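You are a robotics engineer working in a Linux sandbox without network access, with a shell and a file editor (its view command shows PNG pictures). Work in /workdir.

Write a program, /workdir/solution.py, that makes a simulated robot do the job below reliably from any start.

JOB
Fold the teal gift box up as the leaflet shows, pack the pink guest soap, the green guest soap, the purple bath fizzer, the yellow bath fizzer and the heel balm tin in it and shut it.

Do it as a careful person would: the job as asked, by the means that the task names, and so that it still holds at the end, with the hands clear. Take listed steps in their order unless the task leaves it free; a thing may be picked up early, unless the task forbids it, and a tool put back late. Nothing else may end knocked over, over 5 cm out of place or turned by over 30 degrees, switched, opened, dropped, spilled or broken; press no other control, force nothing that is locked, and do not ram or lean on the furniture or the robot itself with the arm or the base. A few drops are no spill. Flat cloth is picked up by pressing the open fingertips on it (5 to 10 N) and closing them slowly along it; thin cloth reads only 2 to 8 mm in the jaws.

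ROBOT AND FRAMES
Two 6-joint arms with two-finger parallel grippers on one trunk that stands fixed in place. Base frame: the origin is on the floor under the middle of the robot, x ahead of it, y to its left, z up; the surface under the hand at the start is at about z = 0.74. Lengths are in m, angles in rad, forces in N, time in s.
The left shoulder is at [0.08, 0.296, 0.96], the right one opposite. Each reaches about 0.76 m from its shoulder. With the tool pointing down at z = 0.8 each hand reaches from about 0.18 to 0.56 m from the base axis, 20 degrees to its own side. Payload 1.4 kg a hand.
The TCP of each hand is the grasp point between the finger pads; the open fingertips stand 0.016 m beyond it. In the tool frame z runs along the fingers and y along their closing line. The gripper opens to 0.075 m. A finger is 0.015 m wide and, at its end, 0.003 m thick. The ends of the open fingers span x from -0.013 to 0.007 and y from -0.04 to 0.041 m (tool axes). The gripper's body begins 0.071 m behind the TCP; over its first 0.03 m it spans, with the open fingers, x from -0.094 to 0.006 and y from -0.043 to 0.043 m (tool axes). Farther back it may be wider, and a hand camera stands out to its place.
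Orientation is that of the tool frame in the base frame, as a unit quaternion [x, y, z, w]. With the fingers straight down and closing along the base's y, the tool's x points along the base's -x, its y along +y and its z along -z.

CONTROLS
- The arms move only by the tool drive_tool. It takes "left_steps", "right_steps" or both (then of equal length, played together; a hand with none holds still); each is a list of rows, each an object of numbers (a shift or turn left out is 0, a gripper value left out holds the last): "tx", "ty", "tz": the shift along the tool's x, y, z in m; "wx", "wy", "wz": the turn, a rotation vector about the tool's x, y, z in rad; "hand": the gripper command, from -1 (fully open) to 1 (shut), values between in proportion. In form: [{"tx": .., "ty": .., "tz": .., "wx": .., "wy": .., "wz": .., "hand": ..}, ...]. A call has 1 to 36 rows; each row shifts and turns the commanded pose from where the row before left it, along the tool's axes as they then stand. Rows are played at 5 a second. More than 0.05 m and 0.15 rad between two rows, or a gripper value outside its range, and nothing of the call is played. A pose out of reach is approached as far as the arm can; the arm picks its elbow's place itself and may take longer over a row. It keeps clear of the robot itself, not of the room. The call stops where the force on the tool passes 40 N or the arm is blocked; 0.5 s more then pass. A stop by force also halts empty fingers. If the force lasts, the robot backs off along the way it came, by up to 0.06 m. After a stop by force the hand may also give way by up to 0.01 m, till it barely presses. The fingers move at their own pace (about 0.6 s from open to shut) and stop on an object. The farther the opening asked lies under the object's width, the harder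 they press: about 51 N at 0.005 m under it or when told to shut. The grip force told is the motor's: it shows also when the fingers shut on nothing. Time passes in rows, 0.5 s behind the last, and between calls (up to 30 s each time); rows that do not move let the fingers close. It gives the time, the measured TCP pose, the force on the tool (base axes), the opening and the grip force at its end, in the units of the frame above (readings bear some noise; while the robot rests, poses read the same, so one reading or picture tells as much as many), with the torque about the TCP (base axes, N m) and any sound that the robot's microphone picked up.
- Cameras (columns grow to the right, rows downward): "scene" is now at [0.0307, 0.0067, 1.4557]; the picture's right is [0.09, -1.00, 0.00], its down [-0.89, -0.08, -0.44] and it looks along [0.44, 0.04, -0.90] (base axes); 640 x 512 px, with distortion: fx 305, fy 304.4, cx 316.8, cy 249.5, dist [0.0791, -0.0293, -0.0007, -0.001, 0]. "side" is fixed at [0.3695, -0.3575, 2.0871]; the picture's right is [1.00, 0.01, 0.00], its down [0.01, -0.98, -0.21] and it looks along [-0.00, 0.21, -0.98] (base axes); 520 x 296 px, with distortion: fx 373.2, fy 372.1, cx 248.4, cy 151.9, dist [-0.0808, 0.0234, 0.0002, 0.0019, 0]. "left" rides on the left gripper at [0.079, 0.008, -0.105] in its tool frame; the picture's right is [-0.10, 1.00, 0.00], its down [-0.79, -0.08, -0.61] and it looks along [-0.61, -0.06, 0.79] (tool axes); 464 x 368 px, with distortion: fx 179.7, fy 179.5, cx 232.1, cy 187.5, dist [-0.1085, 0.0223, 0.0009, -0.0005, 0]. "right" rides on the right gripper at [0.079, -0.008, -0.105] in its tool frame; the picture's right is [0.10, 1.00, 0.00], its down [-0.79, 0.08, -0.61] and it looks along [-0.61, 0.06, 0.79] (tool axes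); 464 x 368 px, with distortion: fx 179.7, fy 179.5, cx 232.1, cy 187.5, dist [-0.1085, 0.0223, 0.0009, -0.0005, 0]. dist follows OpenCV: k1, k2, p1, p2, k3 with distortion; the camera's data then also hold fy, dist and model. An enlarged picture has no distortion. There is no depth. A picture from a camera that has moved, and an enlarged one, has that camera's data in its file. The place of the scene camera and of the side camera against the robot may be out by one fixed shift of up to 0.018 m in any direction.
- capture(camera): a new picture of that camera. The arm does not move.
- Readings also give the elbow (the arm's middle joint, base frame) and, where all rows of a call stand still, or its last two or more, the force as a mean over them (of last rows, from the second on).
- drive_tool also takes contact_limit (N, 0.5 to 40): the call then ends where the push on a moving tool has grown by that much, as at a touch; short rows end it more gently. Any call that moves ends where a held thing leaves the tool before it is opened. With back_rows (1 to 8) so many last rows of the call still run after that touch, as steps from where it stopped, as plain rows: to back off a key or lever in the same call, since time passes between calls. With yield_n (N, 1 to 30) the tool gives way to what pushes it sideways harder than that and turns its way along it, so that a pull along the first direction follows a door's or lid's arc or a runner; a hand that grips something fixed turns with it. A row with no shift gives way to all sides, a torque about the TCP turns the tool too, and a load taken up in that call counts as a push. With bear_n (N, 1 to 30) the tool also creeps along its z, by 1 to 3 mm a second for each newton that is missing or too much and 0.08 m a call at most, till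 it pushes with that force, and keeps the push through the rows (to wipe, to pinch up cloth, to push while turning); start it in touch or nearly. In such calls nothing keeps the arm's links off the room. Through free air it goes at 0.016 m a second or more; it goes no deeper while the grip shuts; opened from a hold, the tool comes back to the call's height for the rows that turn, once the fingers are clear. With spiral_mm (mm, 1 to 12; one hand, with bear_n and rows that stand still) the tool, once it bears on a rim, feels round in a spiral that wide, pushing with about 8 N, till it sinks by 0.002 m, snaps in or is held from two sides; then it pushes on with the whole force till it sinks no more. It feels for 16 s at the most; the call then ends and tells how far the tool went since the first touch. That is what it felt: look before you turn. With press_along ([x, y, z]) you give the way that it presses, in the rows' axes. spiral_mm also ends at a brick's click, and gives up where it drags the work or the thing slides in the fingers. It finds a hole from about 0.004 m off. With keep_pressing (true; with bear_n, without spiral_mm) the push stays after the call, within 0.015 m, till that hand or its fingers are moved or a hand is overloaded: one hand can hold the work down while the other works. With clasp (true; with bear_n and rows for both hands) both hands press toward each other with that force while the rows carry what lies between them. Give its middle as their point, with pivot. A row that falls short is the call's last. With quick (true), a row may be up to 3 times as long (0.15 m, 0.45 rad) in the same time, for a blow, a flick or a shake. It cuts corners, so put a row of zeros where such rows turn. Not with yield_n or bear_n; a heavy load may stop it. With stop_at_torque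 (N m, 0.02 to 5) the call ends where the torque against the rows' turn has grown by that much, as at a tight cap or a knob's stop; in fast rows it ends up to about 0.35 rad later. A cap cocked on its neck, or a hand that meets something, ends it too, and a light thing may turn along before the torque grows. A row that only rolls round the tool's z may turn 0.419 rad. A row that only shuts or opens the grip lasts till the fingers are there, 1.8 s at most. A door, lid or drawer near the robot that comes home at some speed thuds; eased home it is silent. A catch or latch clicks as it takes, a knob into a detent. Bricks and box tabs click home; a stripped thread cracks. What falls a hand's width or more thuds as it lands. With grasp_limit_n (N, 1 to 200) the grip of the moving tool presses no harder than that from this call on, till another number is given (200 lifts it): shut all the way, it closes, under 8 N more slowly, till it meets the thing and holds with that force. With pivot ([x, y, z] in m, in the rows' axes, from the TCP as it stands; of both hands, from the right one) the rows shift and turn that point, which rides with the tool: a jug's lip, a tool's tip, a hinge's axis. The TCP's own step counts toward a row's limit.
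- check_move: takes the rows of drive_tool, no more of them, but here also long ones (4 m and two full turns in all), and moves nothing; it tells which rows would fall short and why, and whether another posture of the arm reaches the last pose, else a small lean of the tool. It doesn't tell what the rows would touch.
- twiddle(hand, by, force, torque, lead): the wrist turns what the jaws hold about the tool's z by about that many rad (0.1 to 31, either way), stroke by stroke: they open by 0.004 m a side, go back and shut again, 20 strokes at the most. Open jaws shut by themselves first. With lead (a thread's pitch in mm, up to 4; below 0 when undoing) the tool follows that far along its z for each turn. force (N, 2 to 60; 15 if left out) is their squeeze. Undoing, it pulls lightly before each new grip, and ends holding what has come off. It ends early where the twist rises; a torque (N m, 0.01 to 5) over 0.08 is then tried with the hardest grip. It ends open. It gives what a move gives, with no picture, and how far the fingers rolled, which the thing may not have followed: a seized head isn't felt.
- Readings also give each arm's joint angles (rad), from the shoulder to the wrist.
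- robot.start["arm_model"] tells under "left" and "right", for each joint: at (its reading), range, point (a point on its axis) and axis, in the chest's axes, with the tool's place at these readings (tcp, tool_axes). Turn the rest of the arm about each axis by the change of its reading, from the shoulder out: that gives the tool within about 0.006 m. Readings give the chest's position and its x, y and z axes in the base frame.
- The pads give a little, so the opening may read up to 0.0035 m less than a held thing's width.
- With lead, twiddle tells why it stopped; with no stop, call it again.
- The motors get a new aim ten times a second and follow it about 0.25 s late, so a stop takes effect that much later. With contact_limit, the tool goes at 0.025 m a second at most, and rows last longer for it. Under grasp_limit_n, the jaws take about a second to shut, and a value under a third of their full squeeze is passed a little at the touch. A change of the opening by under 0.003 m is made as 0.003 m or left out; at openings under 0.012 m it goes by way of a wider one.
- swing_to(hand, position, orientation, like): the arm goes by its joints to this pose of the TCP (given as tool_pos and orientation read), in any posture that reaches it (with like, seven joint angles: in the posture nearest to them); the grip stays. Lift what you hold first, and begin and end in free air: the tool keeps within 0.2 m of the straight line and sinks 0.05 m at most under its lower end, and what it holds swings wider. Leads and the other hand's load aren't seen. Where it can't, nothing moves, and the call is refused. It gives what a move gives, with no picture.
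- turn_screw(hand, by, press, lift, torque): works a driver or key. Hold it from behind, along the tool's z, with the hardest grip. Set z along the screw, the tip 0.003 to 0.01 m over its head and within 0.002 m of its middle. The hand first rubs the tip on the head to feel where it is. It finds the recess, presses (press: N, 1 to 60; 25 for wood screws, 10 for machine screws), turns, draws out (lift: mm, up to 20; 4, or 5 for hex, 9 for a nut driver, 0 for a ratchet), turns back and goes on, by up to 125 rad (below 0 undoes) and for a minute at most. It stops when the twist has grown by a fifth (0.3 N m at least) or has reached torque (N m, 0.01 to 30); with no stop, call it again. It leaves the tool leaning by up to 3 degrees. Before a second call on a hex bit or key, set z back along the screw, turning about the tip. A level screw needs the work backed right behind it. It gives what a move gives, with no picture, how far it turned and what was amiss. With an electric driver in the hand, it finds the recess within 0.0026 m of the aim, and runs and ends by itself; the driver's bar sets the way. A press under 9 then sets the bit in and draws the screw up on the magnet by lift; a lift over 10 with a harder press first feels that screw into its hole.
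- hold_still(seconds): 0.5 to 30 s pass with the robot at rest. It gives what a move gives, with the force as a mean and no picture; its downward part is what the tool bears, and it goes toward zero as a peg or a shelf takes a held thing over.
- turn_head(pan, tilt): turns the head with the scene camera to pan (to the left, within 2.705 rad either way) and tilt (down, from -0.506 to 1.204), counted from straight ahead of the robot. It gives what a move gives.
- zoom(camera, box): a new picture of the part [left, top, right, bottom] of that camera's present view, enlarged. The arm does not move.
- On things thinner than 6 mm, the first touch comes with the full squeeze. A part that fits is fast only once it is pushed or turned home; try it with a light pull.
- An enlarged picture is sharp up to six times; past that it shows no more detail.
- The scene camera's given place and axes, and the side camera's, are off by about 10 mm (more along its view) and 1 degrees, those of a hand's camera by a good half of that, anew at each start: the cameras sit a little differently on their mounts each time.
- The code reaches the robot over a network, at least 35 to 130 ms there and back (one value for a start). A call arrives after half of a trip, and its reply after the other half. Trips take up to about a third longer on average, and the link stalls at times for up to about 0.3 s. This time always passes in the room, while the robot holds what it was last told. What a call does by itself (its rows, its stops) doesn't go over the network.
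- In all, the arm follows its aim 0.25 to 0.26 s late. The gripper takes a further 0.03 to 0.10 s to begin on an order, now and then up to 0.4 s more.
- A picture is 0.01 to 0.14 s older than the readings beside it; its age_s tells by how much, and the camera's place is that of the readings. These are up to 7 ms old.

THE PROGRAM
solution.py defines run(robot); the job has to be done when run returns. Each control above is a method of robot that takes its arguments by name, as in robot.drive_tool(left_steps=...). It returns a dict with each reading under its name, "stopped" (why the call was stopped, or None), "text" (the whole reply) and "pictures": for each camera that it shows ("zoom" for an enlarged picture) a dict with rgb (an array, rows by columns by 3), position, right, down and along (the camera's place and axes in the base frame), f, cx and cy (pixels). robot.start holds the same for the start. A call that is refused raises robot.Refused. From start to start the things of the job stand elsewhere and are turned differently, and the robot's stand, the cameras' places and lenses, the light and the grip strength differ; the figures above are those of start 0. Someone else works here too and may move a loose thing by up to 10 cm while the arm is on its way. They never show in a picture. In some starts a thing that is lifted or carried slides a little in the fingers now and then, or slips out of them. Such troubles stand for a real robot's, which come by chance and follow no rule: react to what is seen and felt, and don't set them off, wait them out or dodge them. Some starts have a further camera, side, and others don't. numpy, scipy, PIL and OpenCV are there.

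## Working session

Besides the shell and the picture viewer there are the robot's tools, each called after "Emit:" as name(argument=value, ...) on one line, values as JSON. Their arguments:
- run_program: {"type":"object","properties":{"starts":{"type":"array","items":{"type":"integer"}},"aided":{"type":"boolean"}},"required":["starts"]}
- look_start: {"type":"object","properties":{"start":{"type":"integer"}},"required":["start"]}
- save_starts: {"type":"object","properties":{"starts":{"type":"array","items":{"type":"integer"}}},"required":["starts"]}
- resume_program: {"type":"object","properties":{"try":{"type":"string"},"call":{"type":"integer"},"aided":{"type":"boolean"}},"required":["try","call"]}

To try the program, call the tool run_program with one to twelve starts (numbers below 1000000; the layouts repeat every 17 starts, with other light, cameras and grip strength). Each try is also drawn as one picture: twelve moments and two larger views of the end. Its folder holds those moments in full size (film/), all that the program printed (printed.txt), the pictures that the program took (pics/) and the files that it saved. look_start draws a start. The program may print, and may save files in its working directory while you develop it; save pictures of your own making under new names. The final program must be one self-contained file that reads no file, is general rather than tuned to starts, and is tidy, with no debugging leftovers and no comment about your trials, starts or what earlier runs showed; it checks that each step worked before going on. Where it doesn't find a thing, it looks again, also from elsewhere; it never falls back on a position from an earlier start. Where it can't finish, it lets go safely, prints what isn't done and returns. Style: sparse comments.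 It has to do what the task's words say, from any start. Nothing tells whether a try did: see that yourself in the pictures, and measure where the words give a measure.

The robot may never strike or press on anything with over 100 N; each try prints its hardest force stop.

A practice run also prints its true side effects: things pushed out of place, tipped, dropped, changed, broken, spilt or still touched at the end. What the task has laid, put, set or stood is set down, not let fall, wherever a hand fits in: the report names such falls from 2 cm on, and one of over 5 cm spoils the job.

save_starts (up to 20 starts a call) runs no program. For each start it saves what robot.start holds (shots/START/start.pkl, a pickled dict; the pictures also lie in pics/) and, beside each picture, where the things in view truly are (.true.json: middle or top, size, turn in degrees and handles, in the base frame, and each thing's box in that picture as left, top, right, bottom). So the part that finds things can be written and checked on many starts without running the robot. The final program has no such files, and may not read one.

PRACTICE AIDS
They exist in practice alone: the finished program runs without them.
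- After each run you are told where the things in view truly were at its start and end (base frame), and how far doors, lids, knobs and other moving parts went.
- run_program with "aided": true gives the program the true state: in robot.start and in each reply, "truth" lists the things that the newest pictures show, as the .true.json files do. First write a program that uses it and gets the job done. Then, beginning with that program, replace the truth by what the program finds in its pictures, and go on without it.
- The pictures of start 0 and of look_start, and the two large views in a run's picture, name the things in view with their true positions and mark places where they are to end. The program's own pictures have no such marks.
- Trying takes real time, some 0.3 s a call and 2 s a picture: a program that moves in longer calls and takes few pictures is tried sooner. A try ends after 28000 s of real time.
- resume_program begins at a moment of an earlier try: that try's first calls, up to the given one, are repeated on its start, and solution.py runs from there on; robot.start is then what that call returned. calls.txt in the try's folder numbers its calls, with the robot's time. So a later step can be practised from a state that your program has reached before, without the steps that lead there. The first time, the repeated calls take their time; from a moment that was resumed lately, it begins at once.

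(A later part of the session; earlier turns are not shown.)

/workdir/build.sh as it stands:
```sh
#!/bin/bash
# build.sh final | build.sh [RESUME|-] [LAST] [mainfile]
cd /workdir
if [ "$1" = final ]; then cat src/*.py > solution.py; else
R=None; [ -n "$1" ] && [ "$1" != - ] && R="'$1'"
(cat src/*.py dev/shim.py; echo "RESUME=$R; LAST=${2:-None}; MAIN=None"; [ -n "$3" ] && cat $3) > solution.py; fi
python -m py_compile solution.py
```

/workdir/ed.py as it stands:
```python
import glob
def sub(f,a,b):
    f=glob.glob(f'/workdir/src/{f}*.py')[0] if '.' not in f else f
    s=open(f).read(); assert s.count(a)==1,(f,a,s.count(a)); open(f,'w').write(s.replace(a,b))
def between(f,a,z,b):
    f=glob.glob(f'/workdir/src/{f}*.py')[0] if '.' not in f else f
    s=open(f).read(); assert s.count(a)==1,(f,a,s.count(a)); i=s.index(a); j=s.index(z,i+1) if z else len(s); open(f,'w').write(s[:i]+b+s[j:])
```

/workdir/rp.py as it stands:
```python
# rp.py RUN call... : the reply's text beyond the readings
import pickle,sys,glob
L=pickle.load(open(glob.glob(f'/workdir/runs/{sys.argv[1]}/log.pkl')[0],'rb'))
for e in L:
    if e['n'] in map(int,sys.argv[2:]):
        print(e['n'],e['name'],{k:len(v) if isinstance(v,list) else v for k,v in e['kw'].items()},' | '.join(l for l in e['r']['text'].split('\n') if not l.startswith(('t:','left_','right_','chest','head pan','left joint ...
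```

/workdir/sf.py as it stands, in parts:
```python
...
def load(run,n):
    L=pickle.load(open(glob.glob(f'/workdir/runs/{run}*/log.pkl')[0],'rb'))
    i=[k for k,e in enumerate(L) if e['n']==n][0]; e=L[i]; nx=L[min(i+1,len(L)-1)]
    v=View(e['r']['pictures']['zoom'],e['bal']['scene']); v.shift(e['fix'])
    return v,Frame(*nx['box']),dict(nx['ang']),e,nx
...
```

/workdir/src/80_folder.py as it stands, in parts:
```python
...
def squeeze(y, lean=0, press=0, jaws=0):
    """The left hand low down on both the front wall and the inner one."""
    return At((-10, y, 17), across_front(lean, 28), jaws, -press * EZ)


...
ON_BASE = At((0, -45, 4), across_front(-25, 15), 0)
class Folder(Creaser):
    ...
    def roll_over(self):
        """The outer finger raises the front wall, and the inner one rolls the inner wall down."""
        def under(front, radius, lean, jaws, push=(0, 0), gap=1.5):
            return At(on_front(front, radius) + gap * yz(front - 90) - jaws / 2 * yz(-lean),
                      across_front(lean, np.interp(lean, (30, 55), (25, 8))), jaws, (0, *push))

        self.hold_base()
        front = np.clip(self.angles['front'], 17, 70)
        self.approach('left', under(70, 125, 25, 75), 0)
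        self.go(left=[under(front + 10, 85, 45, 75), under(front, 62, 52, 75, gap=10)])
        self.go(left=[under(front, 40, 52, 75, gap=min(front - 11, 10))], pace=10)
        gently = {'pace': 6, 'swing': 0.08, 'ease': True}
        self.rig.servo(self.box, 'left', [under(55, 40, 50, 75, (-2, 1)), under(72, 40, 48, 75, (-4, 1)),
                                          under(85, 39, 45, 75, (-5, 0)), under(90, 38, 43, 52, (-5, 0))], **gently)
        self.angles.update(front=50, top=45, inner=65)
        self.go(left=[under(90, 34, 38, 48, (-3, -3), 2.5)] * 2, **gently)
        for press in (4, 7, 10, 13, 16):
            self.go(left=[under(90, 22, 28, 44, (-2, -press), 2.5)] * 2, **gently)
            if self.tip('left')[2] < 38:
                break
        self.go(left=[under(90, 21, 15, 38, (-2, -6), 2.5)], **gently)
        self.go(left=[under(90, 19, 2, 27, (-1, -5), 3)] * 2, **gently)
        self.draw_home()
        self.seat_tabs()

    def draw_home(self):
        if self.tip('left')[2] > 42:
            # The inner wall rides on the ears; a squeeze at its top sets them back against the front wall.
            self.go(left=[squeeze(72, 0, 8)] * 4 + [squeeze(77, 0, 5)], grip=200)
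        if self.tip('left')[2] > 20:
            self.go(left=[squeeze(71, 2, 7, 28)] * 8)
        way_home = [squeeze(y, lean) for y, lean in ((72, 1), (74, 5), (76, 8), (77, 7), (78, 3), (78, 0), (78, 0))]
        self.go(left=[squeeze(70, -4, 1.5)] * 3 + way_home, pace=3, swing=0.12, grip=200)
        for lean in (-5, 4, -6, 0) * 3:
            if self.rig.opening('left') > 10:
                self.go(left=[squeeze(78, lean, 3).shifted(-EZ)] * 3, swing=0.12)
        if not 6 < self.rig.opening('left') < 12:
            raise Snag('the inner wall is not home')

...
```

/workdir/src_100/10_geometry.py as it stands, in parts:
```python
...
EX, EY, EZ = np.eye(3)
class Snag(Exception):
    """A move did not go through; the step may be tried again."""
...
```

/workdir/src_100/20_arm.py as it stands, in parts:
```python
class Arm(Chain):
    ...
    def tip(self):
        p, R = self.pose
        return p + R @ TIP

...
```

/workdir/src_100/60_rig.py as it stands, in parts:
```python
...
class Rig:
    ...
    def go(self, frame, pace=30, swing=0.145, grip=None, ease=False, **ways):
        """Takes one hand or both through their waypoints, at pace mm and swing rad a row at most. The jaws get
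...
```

```bash
cd /workdir && python rp.py 103_start54 244 245 246 247 248 249; python - <<'E'
import pickle
L=pickle.load(open('runs/103_start54/log.pkl','rb'))
for e in L:
    if 242<=e['n']<=250: r=e['r']; print(e['n'],r['t'],r['right_contact_force'],r['right_tool_pos'],r['left_contact_force'],r['left_tool_pos'])
E
grep -v approach runs/103*/trace.txt | cut -c1-150 | sed -n 20,34p; grep -h "draw_home.*stopped" runs/09[4-9]*/trace.txt runs/101*/trace.txt | cut -c1-220
```

```text
244 drive_tool {'left_steps': 4} stopped in row 4 (left hand): the held thing left the tool; the commanded pose is now the measured one
245 drive_tool {'left_steps': 3, 'right_steps': 3} 
246 drive_tool {'left_steps': 2} 
247 drive_tool {'left_steps': 3} 
248 drive_tool {'left_steps': 4} 
249 drive_tool {'left_steps': 11, 'grasp_limit_n': 200} stopped in row 2 (right hand): the force on the tool passed its limit at 40 N (the readings are from after the stop); the commanded pose is now the measured one
242 475.7 [0.0, -0.7, 27.4] [0.3738, -0.2461, 0.7523] [2.8, 4.3, -1.3] [0.3794, -0.1238, 0.8031]
243 477.0 [-1.4, -0.2, 27.0] [0.3739, -0.2461, 0.7523] [0.7, 2.6, 2.6] [0.3784, -0.1223, 0.7918]
244 479.2 [0.3, 0.0, 0.0] [0.3813, -0.2423, 0.7582] [0.0, 1.0, 1.6] [0.3785, -0.1236, 0.7926]
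245 480.5 [-0.6, -0.3, 27.2] [0.3755, -0.2487, 0.7507] [0.0, 4.1, 6.7] [0.3783, -0.1258, 0.7875]
246 481.5 [-0.4, -1.3, 27.0] [0.3756, -0.2485, 0.7508] [1.1, -1.5, 1.6] [0.3725, -0.1201, 0.7627]
247 482.8 [0.2, 0.6, 27.2] [0.3756, -0.2485, 0.7508] [-3.0, 5.1, 2.6] [0.3681, -0.1256, 0.7581]
248 484.2 [-0.4, 1.1, 26.7] [0.3756, -0.2485, 0.7508] [-1.8, 3.2, 2.8] [0.3684, -0.1232, 0.7582]
249 485.2 [-1.6, 1.0, 2.1] [0.3819, -0.2432, 0.7562] [0.2, -0.7, 0.4] [0.3691, -0.1155, 0.7601]
250 488.1 [0.7, -0.4, 1.0] [0.3819, -0.2431, 0.7562] [-0.7, 0.9, -2.1] [0.3605, -0.1122, 0.8169]
#264 roll_over  l -10,88,89 e=-0,-1,3 F=0,-1,2 w=74.9/0  
#265 roll_over  l -10,84,66 e=0,2,1 F=-1,1,1 w=74.9/0  
#266 roll_over  l -11,74,70 e=-1,-8,7 F=-0,-0,-1 w=74.9/0  
#267 roll_over  l -10,62,75 e=-0,-9,8 F=0,1,-1 w=74.9/0  
#268 roll_over  l -11,59,68 e=-1,-1,1 F=2,0,0 w=74.9/0  
#269 roll_over  l -10,66,57 e=-0,2,-0 F=-0,2,1 w=52.1/0 inner=102 top=78 
#270 roll_over  l -12,66,46 e=-2,1,-4 F=1,2,1 w=49.2/0  
#271 roll_over  l -24,68,18 e=-14,3,-15 F=-1,1,1 w=43.2/0  
#272 roll_over  l -24,68,13 e=-14,2,-14 F=-3,4,2 w=38.4/0  
#273 roll_over  l -21,72,11 e=-11,1,-10 F=-2,1,3 w=27.4/0  
#274 draw_home  l -21,81,10 e=-11,3,-7 F=-6,6,-1 w=8.4/56 top=80 heard: click, click
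#275 seat_tabs  l -20,81,11 e=-10,3,-6 F=-2,2,1 w=8.9/19 inner=100 
#276 seat_tabs  r 80,67,93 e=1,-1,0 F=0,-0,1 w=0.0/43 [385,-204,-5 t0]  
#277 seat_tabs  r 72,72,67 e=1,-2,3 F=3,1,-0 w=0.0/43  
#278 seat_tabs  r 72,74,65 e=1,-0,0 F=-1,-0,-1 w=0.0/43  
#250 draw_home  l -10,81,12 e=-0,3,-5 F=2,-2,-0 w=8.4/56 [383,-195,-4 t0] front=90 inner=110 ns=88 top=71 stopped in row 4 (right hand): the force on the tool passed its limit at 40 N (the readings are from after the sto
```

```bash
cd /workdir && python - <<'E'
from ed import *
sub('80','''        self.go(left=[under(90, 21, 15, 38, (-2, -6), 2.5)], **gently)
        self.go(left=[under(90, 19, 2, 27, (-1, -5), 3)] * 2, **gently)
''','''        else:
            raise Snag('the inner wall does not get past the ears')
        self.go(left=[under(90, 21, 15, 38, (-1, -5), 2.5)] + [under(90, 19, 2, 27, (0, -4), 3)] * 2,
                right=[ON_BASE._replace(push=-14 * EZ)], **gently)
''')
sub('80','''        if self.tip('left')[2] > 42:
            # The inner wall rides on the ears; a squeeze at its top sets them back against the front wall.
            self.go(left=[squeeze(72, 0, 8)] * 4 + [squeeze(77, 0, 5)], grip=200)
''','')
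sub('80','''        for press in (4, 7, 10, 13, 16):
''','''        # The hand keeps its lean till the inner wall gives, or the outer finger would come down on the wall's top.
        for press in range(4, 20, 3):
''')
E
./build.sh; python dry2.py 3 9 2>&1 | tail -5
```

```text
lift:fs55>47 wedge:fs55>53 bend_over:fs45>35 bend_over:ns45>39 bend_over:nw45>37 3 380,130,6 730s 
lift:ns48>32 bend_over:ns45>23 bend_over:nw45>37 9 492,229,0 711s 
```

Emit:
run_program(starts=[310,311,314,315,317,318,319,320,321,322,323,324], aided=true)

```text
start 310: the program ran to its end; ended at 1181 s after 610 calls; force stops 0; side effects: none; picture: runs/104_start310/film.png
truly, at the start (base frame, m): teal gift box middle [0.413, -0.161, 0.741], turned 170.0 degrees; pink guest soap middle [0.31, 0.17, 0.753], turned -87.0 degrees; teal gift box inside top [0.412, -0.163, 0.743], turned 170.0 degrees; green guest soap middle [0.392, 0.088, 0.753], turned -87.0 degrees; purple bath fizzer middle [0.31, 0.088, 0.753], turned -90.0 degrees; yellow bath fizzer middle [0.392, 0.17, 0.753], turned -90.0 degrees; heel balm tin middle [0.472, 0.13, 0.753], turned -90.0 degrees; teal gift box right side middle [0.297, -0.142, 0.741], turned to 0.0 degrees (shut 90.0, open 0.0); teal gift box right front ear middle [0.315, -0.036, 0.741], turned to -0.0 degrees (shut 90.0, open 0.0); soap tray middle [0.39, 0.13, 0.745], turned -90.0 degrees; teal gift box right back ear middle [0.28, -0.247, 0.741], turned to 0.0 degrees (shut 90.0, open 0.0); teal gift box front wall middle [0.431, -0.055, 0.741], turned to -0.0 degrees (shut 90.0, open 0.0); teal gift box wall top middle [0.436, -0.027, 0.741], turned to -0.0 degrees (shut 90.0, open 0.0); teal gift box inner wall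 middle [0.44, 0.001, 0.741], turned to -0.0 degrees (shut 90.0, open 0.0); teal gift box back wall middle [0.395, -0.267, 0.741], turned to -0.0 degrees (shut 90.0, open 0.0); teal gift box right lid wing middle [0.272, -0.353, 0.741], turned to 0.0 degrees (shut 90.0, open 0.0)
truly, at the end (base frame, m): teal gift box middle [0.399, -0.088, 0.741], turned 180.0 degrees; pink guest soap middle [0.361, -0.061, 0.752], turned -90.0 degrees; teal gift box inside top [0.399, -0.09, 0.743], turned 180.0 degrees; green guest soap middle [0.434, -0.061, 0.752], turned -90.0 degrees; purple bath fizzer middle [0.399, -0.124, 0.752], turned -88.0 degrees; yellow bath fizzer middle [0.345, -0.111, 0.752], turned -88.0 degrees; heel balm tin middle [0.45, -0.115, 0.752], turned -89.0 degrees; soap tray middle [0.39, 0.13, 0.745], turned -90.0 degrees; yellow t-shirt middle [0.659, 0.35, 0.782], its own corners (two of the hem, then the upper outer ends) [[0.659, 0.423, 0.745], [0.673, 0.35, 0.745], [0.566, 0.296, 0.745], [0.744, 0.399, 0.745]], the middle of its top edge [0.65, 0.27, 0.751], 19% lying open; small washing basket middle [0.66, 0.35, 0.782], turned -180.0 degrees; teal gift box wall top middle [0.4, -0.009, 0.792], turned to 90.8 degrees (shut 90.0, open 0.0); teal gift box right front ear middle [0.337, -0.009, 0.767], turned to 89.6 degrees (shut 90.0, open 0.0); teal gift box front wall middle [0.4, -0.006, 0.767], turned to 89.4 degrees (shut 90.0, open 0.0); teal gift box inner wall middle [0.399, -0.013, 0.767], turned to 88.4 degrees (shut 90.0, open 0.0); teal gift box lid flap middle [0.399, -0.017, 0.765], turned to 86.1 degrees (shut 90.0, open 0.0); teal gift box left front ear middle [0.462, -0.01, 0.767], turned to 89.6 degrees (shut 90.0, open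 0.0)
truly, parts that move: teal gift box right side turns from 90 (shut) to 0 (open) degrees: 0 at the start, 0 to 137.3 on the way, 89.5 at the end; teal gift box right front ear turns from 90 (shut) to 0 (open) degrees: -0 at the start, -3.9 to 149.5 on the way, 89.6 at the end; teal gift box right back ear turns from 90 (shut) to 0 (open) degrees: 0 at the start, -4 to 147.4 on the way, 89.5 at the end; teal gift box front wall turns from 90 (shut) to 0 (open) degrees: -0 at the start, -0.1 to 91.4 on the way, 89.4 at the end; teal gift box wall top turns from 90 (shut) to 0 (open) degrees: -0 at the start, -0.3 to 96.8 on the way, 90.8 at the end; teal gift box inner wall turns from 90 (shut) to 0 (open) degrees: -0 at the start, -0 to 107.5 on the way, 88.4 at the end; teal gift box back wall turns from 90 (shut) to 0 (open) degrees: -0 at the start, -0.3 to 90.5 on the way, 88.6 at the end; teal gift box right lid wing turns from 90 (shut) to 0 (open) degrees: 0 at the start, 0 to 172 on the way, 101.7 at the end
1@62 2@63 3@171 4@216 5@236 6@273 7@438 8@465 9@558 10@608 11@610

start 311: the program ran to its end; ended at 1153 s after 589 calls; force stops 0; side effects: none; picture: runs/104_start311/film.png
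truly, at the start (base frame, m): teal gift box middle [0.441, -0.243, 0.741], turned 174.0 degrees; pink guest soap middle [0.451, 0.084, 0.753], turned -82.0 degrees; teal gift box inside top [0.441, -0.245, 0.743], turned 174.0 degrees; green guest soap middle [0.54, 0.009, 0.753], turned -82.0 degrees; purple bath fizzer middle [0.458, 0.002, 0.753], turned -85.0 degrees; yellow bath fizzer middle [0.532, 0.091, 0.753], turned -85.0 degrees; heel balm tin middle [0.616, 0.059, 0.753], turned -85.0 degrees; teal gift box right front ear middle [0.336, -0.124, 0.741], turned to -0.0 degrees (shut 90.0, open 0.0); teal gift box right side middle [0.325, -0.231, 0.741], turned to 0.0 degrees (shut 90.0, open 0.0); teal gift box front wall middle [0.453, -0.136, 0.741], turned to -0.0 degrees (shut 90.0, open 0.0); teal gift box wall top middle [0.455, -0.108, 0.741], turned to -0.0 degrees (shut 90.0, open 0.0); teal gift box inner wall middle [0.458, -0.079, 0.741], turned to -0.0 degrees (shut 90.0, open 0.0); teal gift box right back ear middle [0.314, -0.337, 0.741], turned to 0.0 degrees (shut 90.0, open 0.0); teal gift box back wall middle [0.43, -0.35, 0.741], turned to -0.0 degrees (shut 90.0, open 0.0); teal gift box left front ear middle [0.569, -0.148, 0.741], turned to -0.0 degrees (shut 90.0, open 0.0); teal gift box left side middle [0.558, -0.255, 0.741], turned to 0.0 degrees (shut 90.0, open 0.0)
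truly, at the end (base frame, m): teal gift box middle [0.397, -0.143, 0.741], turned -179.0 degrees; pink guest soap middle [0.361, -0.111, 0.752], turned -91.0 degrees; green guest soap middle [0.429, -0.107, 0.752], turned -87.0 degrees; purple bath fizzer middle [0.397, -0.183, 0.752], turned -84.0 degrees; yellow bath fizzer middle [0.341, -0.167, 0.752], turned -87.0 degrees; heel balm tin middle [0.447, -0.167, 0.752], turned -81.0 degrees; soap tray middle [0.532, 0.053, 0.745], turned -85.0 degrees; teal gift box right back ear middle [0.335, -0.222, 0.767], turned to 89.5 degrees (shut 90.0, open 0.0); teal gift box back wall middle [0.398, -0.225, 0.767], turned to 87.7 degrees (shut 90.0, open 0.0); teal gift box wall top middle [0.396, -0.064, 0.792], turned to 92.0 degrees (shut 90.0, open 0.0); teal gift box right front ear middle [0.333, -0.065, 0.767], turned to 89.6 degrees (shut 90.0, open 0.0); teal gift box left back ear middle [0.461, -0.22, 0.767], turned to 89.5 degrees (shut 90.0, open 0.0); teal gift box front wall middle [0.395, -0.061, 0.767], turned to 89.5 degrees (shut 90.0, open 0.0); teal gift box inner wall middle [0.396, -0.068, 0.767], turned to 87.2 degrees (shut 90.0, open 0.0)
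truly, parts that move: teal gift box right front ear turns from 90 (shut) to 0 (open) degrees: -0 at the start, -11.2 to 148.6 on the way, 89.6 at the end; teal gift box right side turns from 90 (shut) to 0 (open) degrees: 0 at the start, 0 to 141.7 on the way, 89.7 at the end; teal gift box front wall turns from 90 (shut) to 0 (open) degrees: -0 at the start, -0.1 to 92.2 on the way, 89.5 at the end; teal gift box wall top turns from 90 (shut) to 0 (open) degrees: -0 at the start, -0.5 to 94.4 on the way, 92 at the end; teal gift box inner wall turns from 90 (shut) to 0 (open) degrees: -0 at the start, -0 to 103.6 on the way, 87.2 at the end; teal gift box right back ear turns from 90 (shut) to 0 (open) degrees: 0 at the start, -11.4 to 147.7 on the way, 89.5 at the end; teal gift box back wall turns from 90 (shut) to 0 (open) degrees: -0 at the start, -0.2 to 90.5 on the way, 87.7 at the end; teal gift box left front ear turns from 90 (shut) to 0 (open) degrees: -0 at the start, -11.2 to 147.7 on the way, 89.6 at the end
1@62 2@69 3@177 4@224 5@243 6@282 7@410 8@439 9@525 10@573 11@589

start 314: the program ran to its end; ended at 1137 s after 600 calls; force stops 0; side effects: none; picture: runs/104_start314/film.png
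truly, at the start (base frame, m): teal gift box middle [0.42, -0.257, 0.741], turned 175.0 degrees; pink guest soap middle [0.36, 0.07, 0.753], turned -87.0 degrees; teal gift box inside top [0.42, -0.259, 0.743], turned 175.0 degrees; green guest soap middle [0.442, -0.012, 0.753], turned -87.0 degrees; purple bath fizzer middle [0.36, -0.012, 0.753], turned -90.0 degrees; yellow bath fizzer middle [0.442, 0.07, 0.753], turned -90.0 degrees; heel balm tin middle [0.522, 0.03, 0.753], turned -90.0 degrees; teal gift box right side middle [0.304, -0.246, 0.741], turned to 0.0 degrees (shut 90.0, open 0.0); teal gift box right front ear middle [0.314, -0.139, 0.741], turned to -0.0 degrees (shut 90.0, open 0.0); teal gift box front wall middle [0.43, -0.15, 0.741], turned to -0.0 degrees (shut 90.0, open 0.0); teal gift box wall top middle [0.433, -0.121, 0.741], turned to -0.0 degrees (shut 90.0, open 0.0); teal gift box inner wall middle [0.435, -0.093, 0.741], turned to -0.0 degrees (shut 90.0, open 0.0); teal gift box right back ear middle [0.294, -0.353, 0.741], turned to 0.0 degrees (shut 90.0, open 0.0); teal gift box back wall middle [0.411, -0.364, 0.741], turned to -0.0 degrees (shut 90.0, open 0.0); teal gift box left side middle [0.537, -0.268, 0.741], turned to 0.0 degrees (shut 90.0, open 0.0); teal gift box left front ear middle [0.547, -0.16, 0.741], turned to -0.0 degrees (shut 90.0, open 0.0)
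truly, at the end (base frame, m): teal gift box middle [0.399, -0.156, 0.741], turned -179.0 degrees; pink guest soap middle [0.363, -0.126, 0.752], turned -89.0 degrees; teal gift box inside top [0.399, -0.158, 0.743], turned -179.0 degrees; green guest soap middle [0.433, -0.123, 0.752], turned -87.0 degrees; purple bath fizzer middle [0.399, -0.193, 0.752], turned -88.0 degrees; yellow bath fizzer middle [0.347, -0.184, 0.752], turned -90.0 degrees; heel balm tin middle [0.449, -0.179, 0.752], turned -88.0 degrees; soap tray middle [0.44, 0.034, 0.745], turned -90.0 degrees; teal gift box right back ear middle [0.337, -0.236, 0.767], turned to 89.5 degrees (shut 90.0, open 0.0); teal gift box back wall middle [0.4, -0.239, 0.767], turned to 87.7 degrees (shut 90.0, open 0.0); teal gift box left back ear middle [0.463, -0.233, 0.767], turned to 89.5 degrees (shut 90.0, open 0.0); yellow t-shirt middle [0.709, 0.249, 0.782], its own corners (two of the hem, then the upper outer ends) [[0.709, 0.323, 0.745], [0.723, 0.25, 0.745], [0.616, 0.196, 0.745], [0.794, 0.299, 0.745]], the middle of its top edge [0.7, 0.17, 0.751], 19% lying open; small washing basket middle [0.71, 0.25, 0.782], turned 180.0 degrees
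truly, parts that move: teal gift box right side turns from 90 (shut) to 0 (open) degrees: 0 at the start, 0 to 137.3 on the way, 89.7 at the end; teal gift box right front ear turns from 90 (shut) to 0 (open) degrees: -0 at the start, -3.9 to 150 on the way, 89.6 at the end; teal gift box front wall turns from 90 (shut) to 0 (open) degrees: -0 at the start, -0.1 to 91.4 on the way, 89.5 at the end; teal gift box wall top turns from 90 (shut) to 0 (open) degrees: -0 at the start, -0.3 to 100 on the way, 91.7 at the end; teal gift box inner wall turns from 90 (shut) to 0 (open) degrees: -0 at the start, -0.1 to 108.2 on the way, 87.5 at the end; teal gift box right back ear turns from 90 (shut) to 0 (open) degrees: 0 at the start, -4 to 148.2 on the way, 89.5 at the end; teal gift box back wall turns from 90 (shut) to 0 (open) degrees: -0 at the start, -0.3 to 90.5 on the way, 87.7 at the end; teal gift box left side turns from 90 (shut) to 0 (open) degrees: 0 at the start, 0 to 143.4 on the way, 90.5 at the end
1@62 2@69 3@172 4@215 5@235 6@272 7@424 8@451 9@536 10@585 11@600

start 315: the program ran to its end; ended at 328 s after 183 calls; force stops 0; side effects: none; picture: runs/104_start315/film.png
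truly, at the start (base frame, m): teal gift box middle [0.463, -0.099, 0.741], turned -150.0 degrees; pink guest soap middle [0.41, 0.27, 0.753], turned -87.0 degrees; teal gift box inside top [0.464, -0.1, 0.743], turned -150.0 degrees; green guest soap middle [0.492, 0.188, 0.753], turned -87.0 degrees; purple bath fizzer middle [0.41, 0.188, 0.753], turned -90.0 degrees; yellow bath fizzer middle [0.492, 0.27, 0.753], turned -90.0 degrees; heel balm tin middle [0.572, 0.23, 0.753], turned -90.0 degrees; teal gift box right front ear middle [0.308, -0.064, 0.741], turned to -0.0 degrees (shut 90.0, open 0.0); teal gift box inner wall middle [0.381, 0.044, 0.741], turned to -0.0 degrees (shut 90.0, open 0.0); teal gift box wall top middle [0.395, 0.019, 0.741], turned to -0.0 degrees (shut 90.0, open 0.0); teal gift box front wall middle [0.409, -0.006, 0.741], turned to -0.0 degrees (shut 90.0, open 0.0); teal gift box right side middle [0.361, -0.157, 0.741], turned to 0.0 degrees (shut 90.0, open 0.0); teal gift box left front ear middle [0.511, 0.053, 0.741], turned to -0.0 degrees (shut 90.0, open 0.0); teal gift box right back ear middle [0.415, -0.249, 0.741], turned to 0.0 degrees (shut 90.0, open 0.0); teal gift box left side middle [0.564, -0.04, 0.741], turned to 0.0 degrees (shut 90.0, open 0.0); teal gift box back wall middle [0.517, -0.191, 0.741], turned to -0.0 degrees (shut 90.0, open 0.0)
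truly, at the end (base frame, m): teal gift box middle [0.492, -0.091, 0.742], turned -151.0 degrees; pink guest soap middle [0.41, 0.27, 0.753], turned -87.0 degrees; teal gift box inside top [0.492, -0.092, 0.743], turned -151.0 degrees; green guest soap middle [0.492, 0.188, 0.753], turned -87.0 degrees; purple bath fizzer middle [0.41, 0.188, 0.753], turned -90.0 degrees; yellow bath fizzer middle [0.492, 0.27, 0.753], turned -90.0 degrees; heel balm tin middle [0.572, 0.23, 0.753], turned -90.0 degrees; teal gift box right side middle [0.389, -0.148, 0.742], turned to -0.0 degrees (shut 90.0, open 0.0); teal gift box right back ear middle [0.442, -0.241, 0.742], turned to 1.3 degrees (shut 90.0, open 0.0); teal gift box back wall middle [0.544, -0.184, 0.742], turned to -0.0 degrees (shut 90.0, open 0.0); teal gift box right front ear middle [0.337, -0.054, 0.742], turned to 0.1 degrees (shut 90.0, open 0.0); teal gift box right lid wing middle [0.502, -0.328, 0.742], turned to 0.0 degrees (shut 90.0, open 0.0); teal gift box front wall middle [0.439, 0.003, 0.742], turned to -0.0 degrees (shut 90.0, open 0.0); teal gift box lid middle [0.594, -0.273, 0.742], turned to 0.0 degrees (shut 90.0, open 0.0); teal gift box wall top middle [0.425, 0.028, 0.742], turned to 0.0 degrees (shut 90.0, open 0.0); teal gift box left side middle [0.594, -0.033, 0.742], turned to 0.0 degrees (shut 90.0, open 0.0)
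truly, parts that move: teal gift box right front ear turns from 90 (shut) to 0 (open) degrees: -0 at the start, -0 to 0.1 on the way, 0.1 at the end; teal gift box inner wall turns from 90 (shut) to 0 (open) degrees: -0 at the start, -0 to -0 on the way, 0 at the end; teal gift box wall top turns from 90 (shut) to 0 (open) degrees: -0 at the start, -0 to -0 on the way, 0 at the end; teal gift box front wall turns from 90 (shut) to 0 (open) degrees: -0 at the start, -0 to -0 on the way, -0 at the end; teal gift box right side turns from 90 (shut) to 0 (open) degrees: 0 at the start, -0.1 to 0 on the way, -0 at the end; teal gift box left front ear turns from 90 (shut) to 0 (open) degrees: -0 at the start, -0 to -0 on the way, -0 at the end; teal gift box right back ear turns from 90 (shut) to 0 (open) degrees: 0 at the start, 0 to 1.3 on the way, 1.3 at the end; teal gift box left side turns from 90 (shut) to 0 (open) degrees: 0 at the start, 0 to 0 on the way, 0 at the end
1@62 2@63 GAVE UP 183 Stuck('the near side does not stay up')

start 317: the program ran to its end; ended at 1110 s after 590 calls; force stops 0; side effects: none; picture: runs/104_start317/film.png
truly, at the start (base frame, m): teal gift box middle [0.413, -0.123, 0.741], turned 170.0 degrees; pink guest soap middle [0.31, 0.27, 0.753], turned -87.0 degrees; teal gift box inside top [0.412, -0.124, 0.743], turned 170.0 degrees; green guest soap middle [0.392, 0.188, 0.753], turned -87.0 degrees; purple bath fizzer middle [0.31, 0.188, 0.753], turned -90.0 degrees; yellow bath fizzer middle [0.392, 0.27, 0.753], turned -90.0 degrees; heel balm tin middle [0.472, 0.23, 0.753], turned -90.0 degrees; teal gift box right side middle [0.297, -0.103, 0.741], turned to 0.0 degrees (shut 90.0, open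 0.0); soap tray middle [0.39, 0.23, 0.745], turned -90.0 degrees; teal gift box right front ear middle [0.316, 0.003, 0.741], turned to -0.0 degrees (shut 90.0, open 0.0); teal gift box right back ear middle [0.279, -0.208, 0.741], turned to 0.0 degrees (shut 90.0, open 0.0); teal gift box front wall middle [0.431, -0.017, 0.741], turned to -0.0 degrees (shut 90.0, open 0.0); teal gift box wall top middle [0.436, 0.012, 0.741], turned to -0.0 degrees (shut 90.0, open 0.0); teal gift box inner wall middle [0.441, 0.04, 0.741], turned to -0.0 degrees (shut 90.0, open 0.0); teal gift box back wall middle [0.394, -0.228, 0.741], turned to -0.0 degrees (shut 90.0, open 0.0); teal gift box right lid wing middle [0.271, -0.314, 0.741], turned to 0.0 degrees (shut 90.0, open 0.0)
truly, at the end (base frame, m): teal gift box middle [0.406, -0.083, 0.741], turned -179.0 degrees; pink guest soap middle [0.37, -0.057, 0.752], turned -89.0 degrees; teal gift box inside top [0.406, -0.085, 0.743], turned -179.0 degrees; green guest soap middle [0.439, -0.056, 0.752], turned -89.0 degrees; purple bath fizzer middle [0.404, -0.119, 0.752], turned -89.0 degrees; yellow bath fizzer middle [0.354, -0.11, 0.752], turned -87.0 degrees; heel balm tin middle [0.453, -0.109, 0.752], turned -89.0 degrees; soap tray middle [0.39, 0.229, 0.745], turned -90.0 degrees; teal gift box wall top middle [0.405, -0.005, 0.792], turned to 92.2 degrees (shut 90.0, open 0.0); teal gift box front wall middle [0.405, -0.001, 0.767], turned to 89.4 degrees (shut 90.0, open 0.0); teal gift box inner wall middle [0.405, -0.008, 0.767], turned to 87.0 degrees (shut 90.0, open 0.0); teal gift box lid flap middle [0.405, -0.013, 0.765], turned to 85.0 degrees (shut 90.0, open 0.0); yellow t-shirt middle [0.659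, 0.449, 0.782], its own corners (two of the hem, then the upper outer ends) [[0.659, 0.523, 0.745], [0.673, 0.45, 0.745], [0.566, 0.396, 0.745], [0.744, 0.499, 0.745]], the middle of its top edge [0.65, 0.37, 0.751], 19% lying open; small washing basket middle [0.66, 0.45, 0.782], turned 180.0 degrees; teal gift box left front ear middle [0.467, -0.004, 0.767], turned to 89.6 degrees (shut 90.0, open 0.0)
truly, parts that move: teal gift box right side turns from 90 (shut) to 0 (open) degrees: 0 at the start, 0 to 137.7 on the way, 89.7 at the end; teal gift box right front ear turns from 90 (shut) to 0 (open) degrees: -0 at the start, -4.4 to 149.3 on the way, 89.6 at the end; teal gift box right back ear turns from 90 (shut) to 0 (open) degrees: 0 at the start, -4.6 to 148.9 on the way, 89.5 at the end; teal gift box front wall turns from 90 (shut) to 0 (open) degrees: -0 at the start, -0.1 to 91.6 on the way, 89.4 at the end; teal gift box wall top turns from 90 (shut) to 0 (open) degrees: -0 at the start, -0.3 to 97.2 on the way, 92.2 at the end; teal gift box inner wall turns from 90 (shut) to 0 (open) degrees: -0 at the start, -0.1 to 106.5 on the way, 87 at the end; teal gift box back wall turns from 90 (shut) to 0 (open) degrees: -0 at the start, -0.5 to 90.5 on the way, 87.7 at the end; teal gift box right lid wing turns from 90 (shut) to 0 (open) degrees: 0 at the start, 0 to 172 on the way, 101.6 at the end
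1@62 2@63 3@171 4@224 5@252 6@289 7@424 8@450 9@541 10@588 11@590

start 318: the program ran to its end; ended at 1146 s after 573 calls; force stops 0; side effects: none; picture: runs/104_start318/film.png
truly, at the start (base frame, m): teal gift box middle [0.471, -0.276, 0.741], turned 179.0 degrees; pink guest soap middle [0.41, 0.12, 0.753], turned -87.0 degrees; teal gift box inside top [0.471, -0.278, 0.743], turned 179.0 degrees; green guest soap middle [0.492, 0.038, 0.753], turned -87.0 degrees; purple bath fizzer middle [0.41, 0.038, 0.753], turned -90.0 degrees; yellow bath fizzer middle [0.492, 0.12, 0.753], turned -90.0 degrees; heel balm tin middle [0.572, 0.08, 0.753], turned -90.0 degrees; teal gift box right front ear middle [0.356, -0.167, 0.741], turned to -0.0 degrees (shut 90.0, open 0.0); teal gift box right side middle [0.354, -0.275, 0.741], turned to 0.0 degrees (shut 90.0, open 0.0); teal gift box front wall middle [0.473, -0.169, 0.741], turned to -0.0 degrees (shut 90.0, open 0.0); teal gift box wall top middle [0.473, -0.14, 0.741], turned to -0.0 degrees (shut 90.0, open 0.0); teal gift box inner wall middle [0.474, -0.112, 0.741], turned to -0.0 degrees (shut 90.0, open 0.0); soap tray middle [0.49, 0.08, 0.745], turned -90.0 degrees; teal gift box right back ear middle [0.352, -0.381, 0.741], turned to 0.0 degrees (shut 90.0, open 0.0); teal gift box back wall middle [0.469, -0.384, 0.741], turned to -0.0 degrees (shut 90.0, open 0.0); teal gift box left front ear middle [0.59, -0.171, 0.741], turned to -0.0 degrees (shut 90.0, open 0.0)
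truly, at the end (base frame, m): teal gift box middle [0.394, -0.104, 0.741], turned -177.0 degrees; pink guest soap middle [0.357, -0.076, 0.752], turned -87.0 degrees; teal gift box inside top [0.394, -0.106, 0.743], turned -177.0 degrees; green guest soap middle [0.424, -0.073, 0.752], turned -86.0 degrees; purple bath fizzer middle [0.394, -0.14, 0.752], turned -87.0 degrees; yellow bath fizzer middle [0.336, -0.13, 0.752], turned -89.0 degrees; heel balm tin middle [0.442, -0.127, 0.752], turned -86.0 degrees; soap tray middle [0.489, 0.083, 0.745], turned -89.0 degrees; teal gift box wall top middle [0.39, -0.026, 0.792], turned to 93.0 degrees (shut 90.0, open 0.0); teal gift box right front ear middle [0.328, -0.029, 0.767], turned to 89.6 degrees (shut 90.0, open 0.0); teal gift box right back ear middle [0.335, -0.186, 0.767], turned to 89.5 degrees (shut 90.0, open 0.0); teal gift box front wall middle [0.39, -0.023, 0.767], turned to 89.5 degrees (shut 90.0, open 0.0); teal gift box back wall middle [0.398, -0.187, 0.767], turned to 87.7 degrees (shut 90.0, open 0.0); teal gift box inner wall middle [0.39, -0.03, 0.767], turned to 86.2 degrees (shut 90.0, open 0.0); teal gift box lid flap middle [0.39, -0.034, 0.765], turned to 84.9 degrees (shut 90.0, open 0.0)
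truly, parts that move: teal gift box right front ear turns from 90 (shut) to 0 (open) degrees: -0 at the start, -6.7 to 150.2 on the way, 89.6 at the end; teal gift box right side turns from 90 (shut) to 0 (open) degrees: 0 at the start, 0 to 139.6 on the way, 89.7 at the end; teal gift box front wall turns from 90 (shut) to 0 (open) degrees: -0 at the start, -0.1 to 91.4 on the way, 89.5 at the end; teal gift box wall top turns from 90 (shut) to 0 (open) degrees: -0 at the start, -0.5 to 97.2 on the way, 93 at the end; teal gift box inner wall turns from 90 (shut) to 0 (open) degrees: -0 at the start, -0 to 102.3 on the way, 86.2 at the end; teal gift box right back ear turns from 90 (shut) to 0 (open) degrees: 0 at the start, -6.8 to 149 on the way, 89.5 at the end; teal gift box back wall turns from 90 (shut) to 0 (open) degrees: -0 at the start, -0.3 to 90.5 on the way, 87.7 at the end; teal gift box left front ear turns from 90 (shut) to 0 (open) degrees: -0 at the start, -16.9 to 147.5 on the way, 89.6 at the end
1@62 2@70 3@178 4@223 5@243 6@278 7@398 8@423 9@510 10@558 11@573

start 319: the program ran to its end; ended at 1136 s after 596 calls; force stops 0; side effects: none; picture: runs/104_start319/film.png
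truly, at the start (base frame, m): teal gift box middle [0.317, -0.194, 0.741], turned -158.0 degrees; pink guest soap middle [0.26, 0.17, 0.753], turned -87.0 degrees; teal gift box inside top [0.318, -0.196, 0.743], turned -158.0 degrees; green guest soap middle [0.342, 0.088, 0.753], turned -87.0 degrees; purple bath fizzer middle [0.26, 0.088, 0.753], turned -90.0 degrees; yellow bath fizzer middle [0.342, 0.17, 0.753], turned -90.0 degrees; heel balm tin middle [0.422, 0.13, 0.753], turned -90.0 degrees; soap tray middle [0.34, 0.13, 0.745], turned -90.0 degrees; teal gift box left side middle [0.425, -0.15, 0.741], turned to 0.0 degrees (shut 90.0, open 0.0); teal gift box front wall middle [0.276, -0.095, 0.741], turned to -0.0 degrees (shut 90.0, open 0.0); teal gift box back wall middle [0.358, -0.293, 0.741], turned to -0.0 degrees (shut 90.0, open 0.0); teal gift box left front ear middle [0.385, -0.05, 0.741], turned to -0.0 degrees (shut 90.0, open 0.0); teal gift box left back ear middle [0.466, -0.249, 0.741], turned to 0.0 degrees (shut 90.0, open 0.0); teal gift box wall top middle [0.265, -0.068, 0.741], turned to -0.0 degrees (shut 90.0, open 0.0); teal gift box right side middle [0.209, -0.238, 0.741], turned to 0.0 degrees (shut 90.0, open 0.0); teal gift box inner wall middle [0.255, -0.042, 0.741], turned to -0.0 degrees (shut 90.0, open 0.0)
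truly, at the end (base frame, m): teal gift box middle [0.402, -0.082, 0.741], turned 179.0 degrees; pink guest soap middle [0.366, -0.054, 0.752], turned -90.0 degrees; teal gift box inside top [0.402, -0.083, 0.743], turned 179.0 degrees; green guest soap middle [0.439, -0.055, 0.752], turned -90.0 degrees; purple bath fizzer middle [0.4, -0.119, 0.752], turned -60.0 degrees; yellow bath fizzer middle [0.351, -0.108, 0.752], turned -88.0 degrees; heel balm tin middle [0.45, -0.11, 0.752], turned -88.0 degrees; soap tray middle [0.34, 0.13, 0.745], turned -90.0 degrees; yellow t-shirt middle [0.609, 0.349, 0.782], its own corners (two of the hem, then the upper outer ends) [[0.609, 0.423, 0.745], [0.623, 0.35, 0.745], [0.516, 0.296, 0.745], [0.694, 0.399, 0.745]], the middle of its top edge [0.6, 0.27, 0.751], 19% lying open; small washing basket middle [0.61, 0.35, 0.782], turned 180.0 degrees; teal gift box wall top middle [0.403, -0.003, 0.792], turned to 92.1 degrees (shut 90.0, open 0.0); teal gift box right front ear middle [0.341, -0.002, 0.767], turned to 89.6 degrees (shut 90.0, open 0.0); teal gift box front wall middle [0.403, 0.0, 0.767], turned to 89.4 degrees (shut 90.0, open 0.0); teal gift box inner wall middle [0.403, -0.007, 0.767], turned to 87.1 degrees (shut 90.0, open 0.0); teal gift box lid flap middle [0.403, -0.011, 0.765], turned to 85.1 degrees (shut 90.0, open 0.0); teal gift box left front ear middle [0.466, -0.004, 0.767], turned to 89.6 degrees (shut 90.0, open 0.0)
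truly, parts that move: teal gift box left side turns from 90 (shut) to 0 (open) degrees: 0 at the start, 0 to 140.9 on the way, 89.7 at the end; teal gift box front wall turns from 90 (shut) to 0 (open) degrees: -0 at the start, -0.1 to 91.9 on the way, 89.4 at the end; teal gift box back wall turns from 90 (shut) to 0 (open) degrees: -0 at the start, -0.3 to 90.5 on the way, 87.8 at the end; teal gift box left front ear turns from 90 (shut) to 0 (open) degrees: -0 at the start, -9.9 to 148.5 on the way, 89.6 at the end; teal gift box left back ear turns from 90 (shut) to 0 (open) degrees: 0 at the start, -10.1 to 148.5 on the way, 89.5 at the end; teal gift box wall top turns from 90 (shut) to 0 (open) degrees: -0 at the start, -0.4 to 98.1 on the way, 92.1 at the end; teal gift box right side turns from 90 (shut) to 0 (open) degrees: 0 at the start, 0 to 137.9 on the way, 89.7 at the end; teal gift box inner wall turns from 90 (shut) to 0 (open) degrees: -0 at the start, -0 to 108.7 on the way, 87.1 at the end
1@62 2@63 3@169 4@214 5@231 6@266 7@435 8@463 9@547 10@594 11@596

start 320: the program ran to its end; ended at 1201 s after 608 calls; force stops 0; side effects: none; picture: runs/104_start320/film.png
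truly, at the start (base frame, m): teal gift box middle [0.399, -0.158, 0.741], turned -172.0 degrees; pink guest soap middle [0.31, 0.17, 0.753], turned -87.0 degrees; teal gift box inside top [0.399, -0.16, 0.743], turned -172.0 degrees; green guest soap middle [0.392, 0.088, 0.753], turned -87.0 degrees; purple bath fizzer middle [0.31, 0.088, 0.753], turned -90.0 degrees; yellow bath fizzer middle [0.392, 0.17, 0.753], turned -90.0 degrees; heel balm tin middle [0.472, 0.13, 0.753], turned -90.0 degrees; soap tray middle [0.39, 0.13, 0.745], turned -90.0 degrees; teal gift box inner wall middle [0.377, 0.005, 0.741], turned to -0.0 degrees (shut 90.0, open 0.0); teal gift box right front ear middle [0.269, -0.067, 0.741], turned to -0.0 degrees (shut 90.0, open 0.0); teal gift box right side middle [0.283, -0.174, 0.741], turned to 0.0 degrees (shut 90.0, open 0.0); teal gift box wall top middle [0.381, -0.023, 0.741], turned to -0.0 degrees (shut 90.0, open 0.0); teal gift box front wall middle [0.385, -0.052, 0.741], turned to -0.0 degrees (shut 90.0, open 0.0); teal gift box left front ear middle [0.501, -0.036, 0.741], turned to -0.0 degrees (shut 90.0, open 0.0); teal gift box right back ear middle [0.297, -0.28, 0.741], turned to 0.0 degrees (shut 90.0, open 0.0); teal gift box back wall middle [0.413, -0.264, 0.741], turned to -0.0 degrees (shut 90.0, open 0.0)
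truly, at the end (base frame, m): teal gift box middle [0.397, -0.084, 0.741], turned -178.0 degrees; pink guest soap middle [0.362, -0.057, 0.752], turned -88.0 degrees; teal gift box inside top [0.397, -0.086, 0.743], turned -178.0 degrees; green guest soap middle [0.429, -0.053, 0.752], turned -88.0 degrees; purple bath fizzer middle [0.397, -0.117, 0.752], turned -88.0 degrees; yellow bath fizzer middle [0.348, -0.109, 0.752], turned -87.0 degrees; heel balm tin middle [0.446, -0.105, 0.752], turned -87.0 degrees; soap tray middle [0.39, 0.13, 0.745], turned -90.0 degrees; yellow t-shirt middle [0.659, 0.349, 0.782], its own corners (two of the hem, then the upper outer ends) [[0.659, 0.423, 0.745], [0.673, 0.35, 0.745], [0.566, 0.296, 0.745], [0.744, 0.399, 0.745]], the middle of its top edge [0.65, 0.27, 0.751], 19% lying open; small washing basket middle [0.66, 0.35, 0.782], turned 180.0 degrees; teal gift box wall top middle [0.395, -0.005, 0.792], turned to 92.1 degrees (shut 90.0, open 0.0); teal gift box right front ear middle [0.332, -0.007, 0.767], turned to 89.6 degrees (shut 90.0, open 0.0); teal gift box front wall middle [0.395, -0.002, 0.767], turned to 89.4 degrees (shut 90.0, open 0.0); teal gift box inner wall middle [0.395, -0.009, 0.767], turned to 87.1 degrees (shut 90.0, open 0.0); teal gift box lid flap middle [0.395, -0.014, 0.765], turned to 85.0 degrees (shut 90.0, open 0.0); teal gift box left front ear middle [0.457, -0.004, 0.767], turned to 89.6 degrees (shut 90.0, open 0.0)
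truly, parts that move: teal gift box inner wall turns from 90 (shut) to 0 (open) degrees: -0 at the start, -0 to 107.6 on the way, 87.1 at the end; teal gift box right front ear turns from 90 (shut) to 0 (open) degrees: -0 at the start, -6.5 to 150.3 on the way, 89.6 at the end; teal gift box right side turns from 90 (shut) to 0 (open) degrees: 0 at the start, 0 to 139 on the way, 89.7 at the end; teal gift box wall top turns from 90 (shut) to 0 (open) degrees: -0 at the start, -0.4 to 97.2 on the way, 92.1 at the end; teal gift box front wall turns from 90 (shut) to 0 (open) degrees: -0 at the start, -0.1 to 90.8 on the way, 89.4 at the end; teal gift box left front ear turns from 90 (shut) to 0 (open) degrees: -0 at the start, -20.6 to 149.2 on the way, 89.6 at the end; teal gift box right back ear turns from 90 (shut) to 0 (open) degrees: 0 at the start, -6.7 to 149.3 on the way, 89.5 at the end; teal gift box back wall turns from 90 (shut) to 0 (open) degrees: -0 at the start, -0.2 to 90.5 on the way, 87.7 at the end
1@62 2@63 3@173 4@218 5@237 6@272 7@443 8@470 9@558 10@606 11@608

start 321: the program ran to its end; ended at 1029 s after 536 calls; force stops 0; side effects: none; picture: runs/104_start321/film.png
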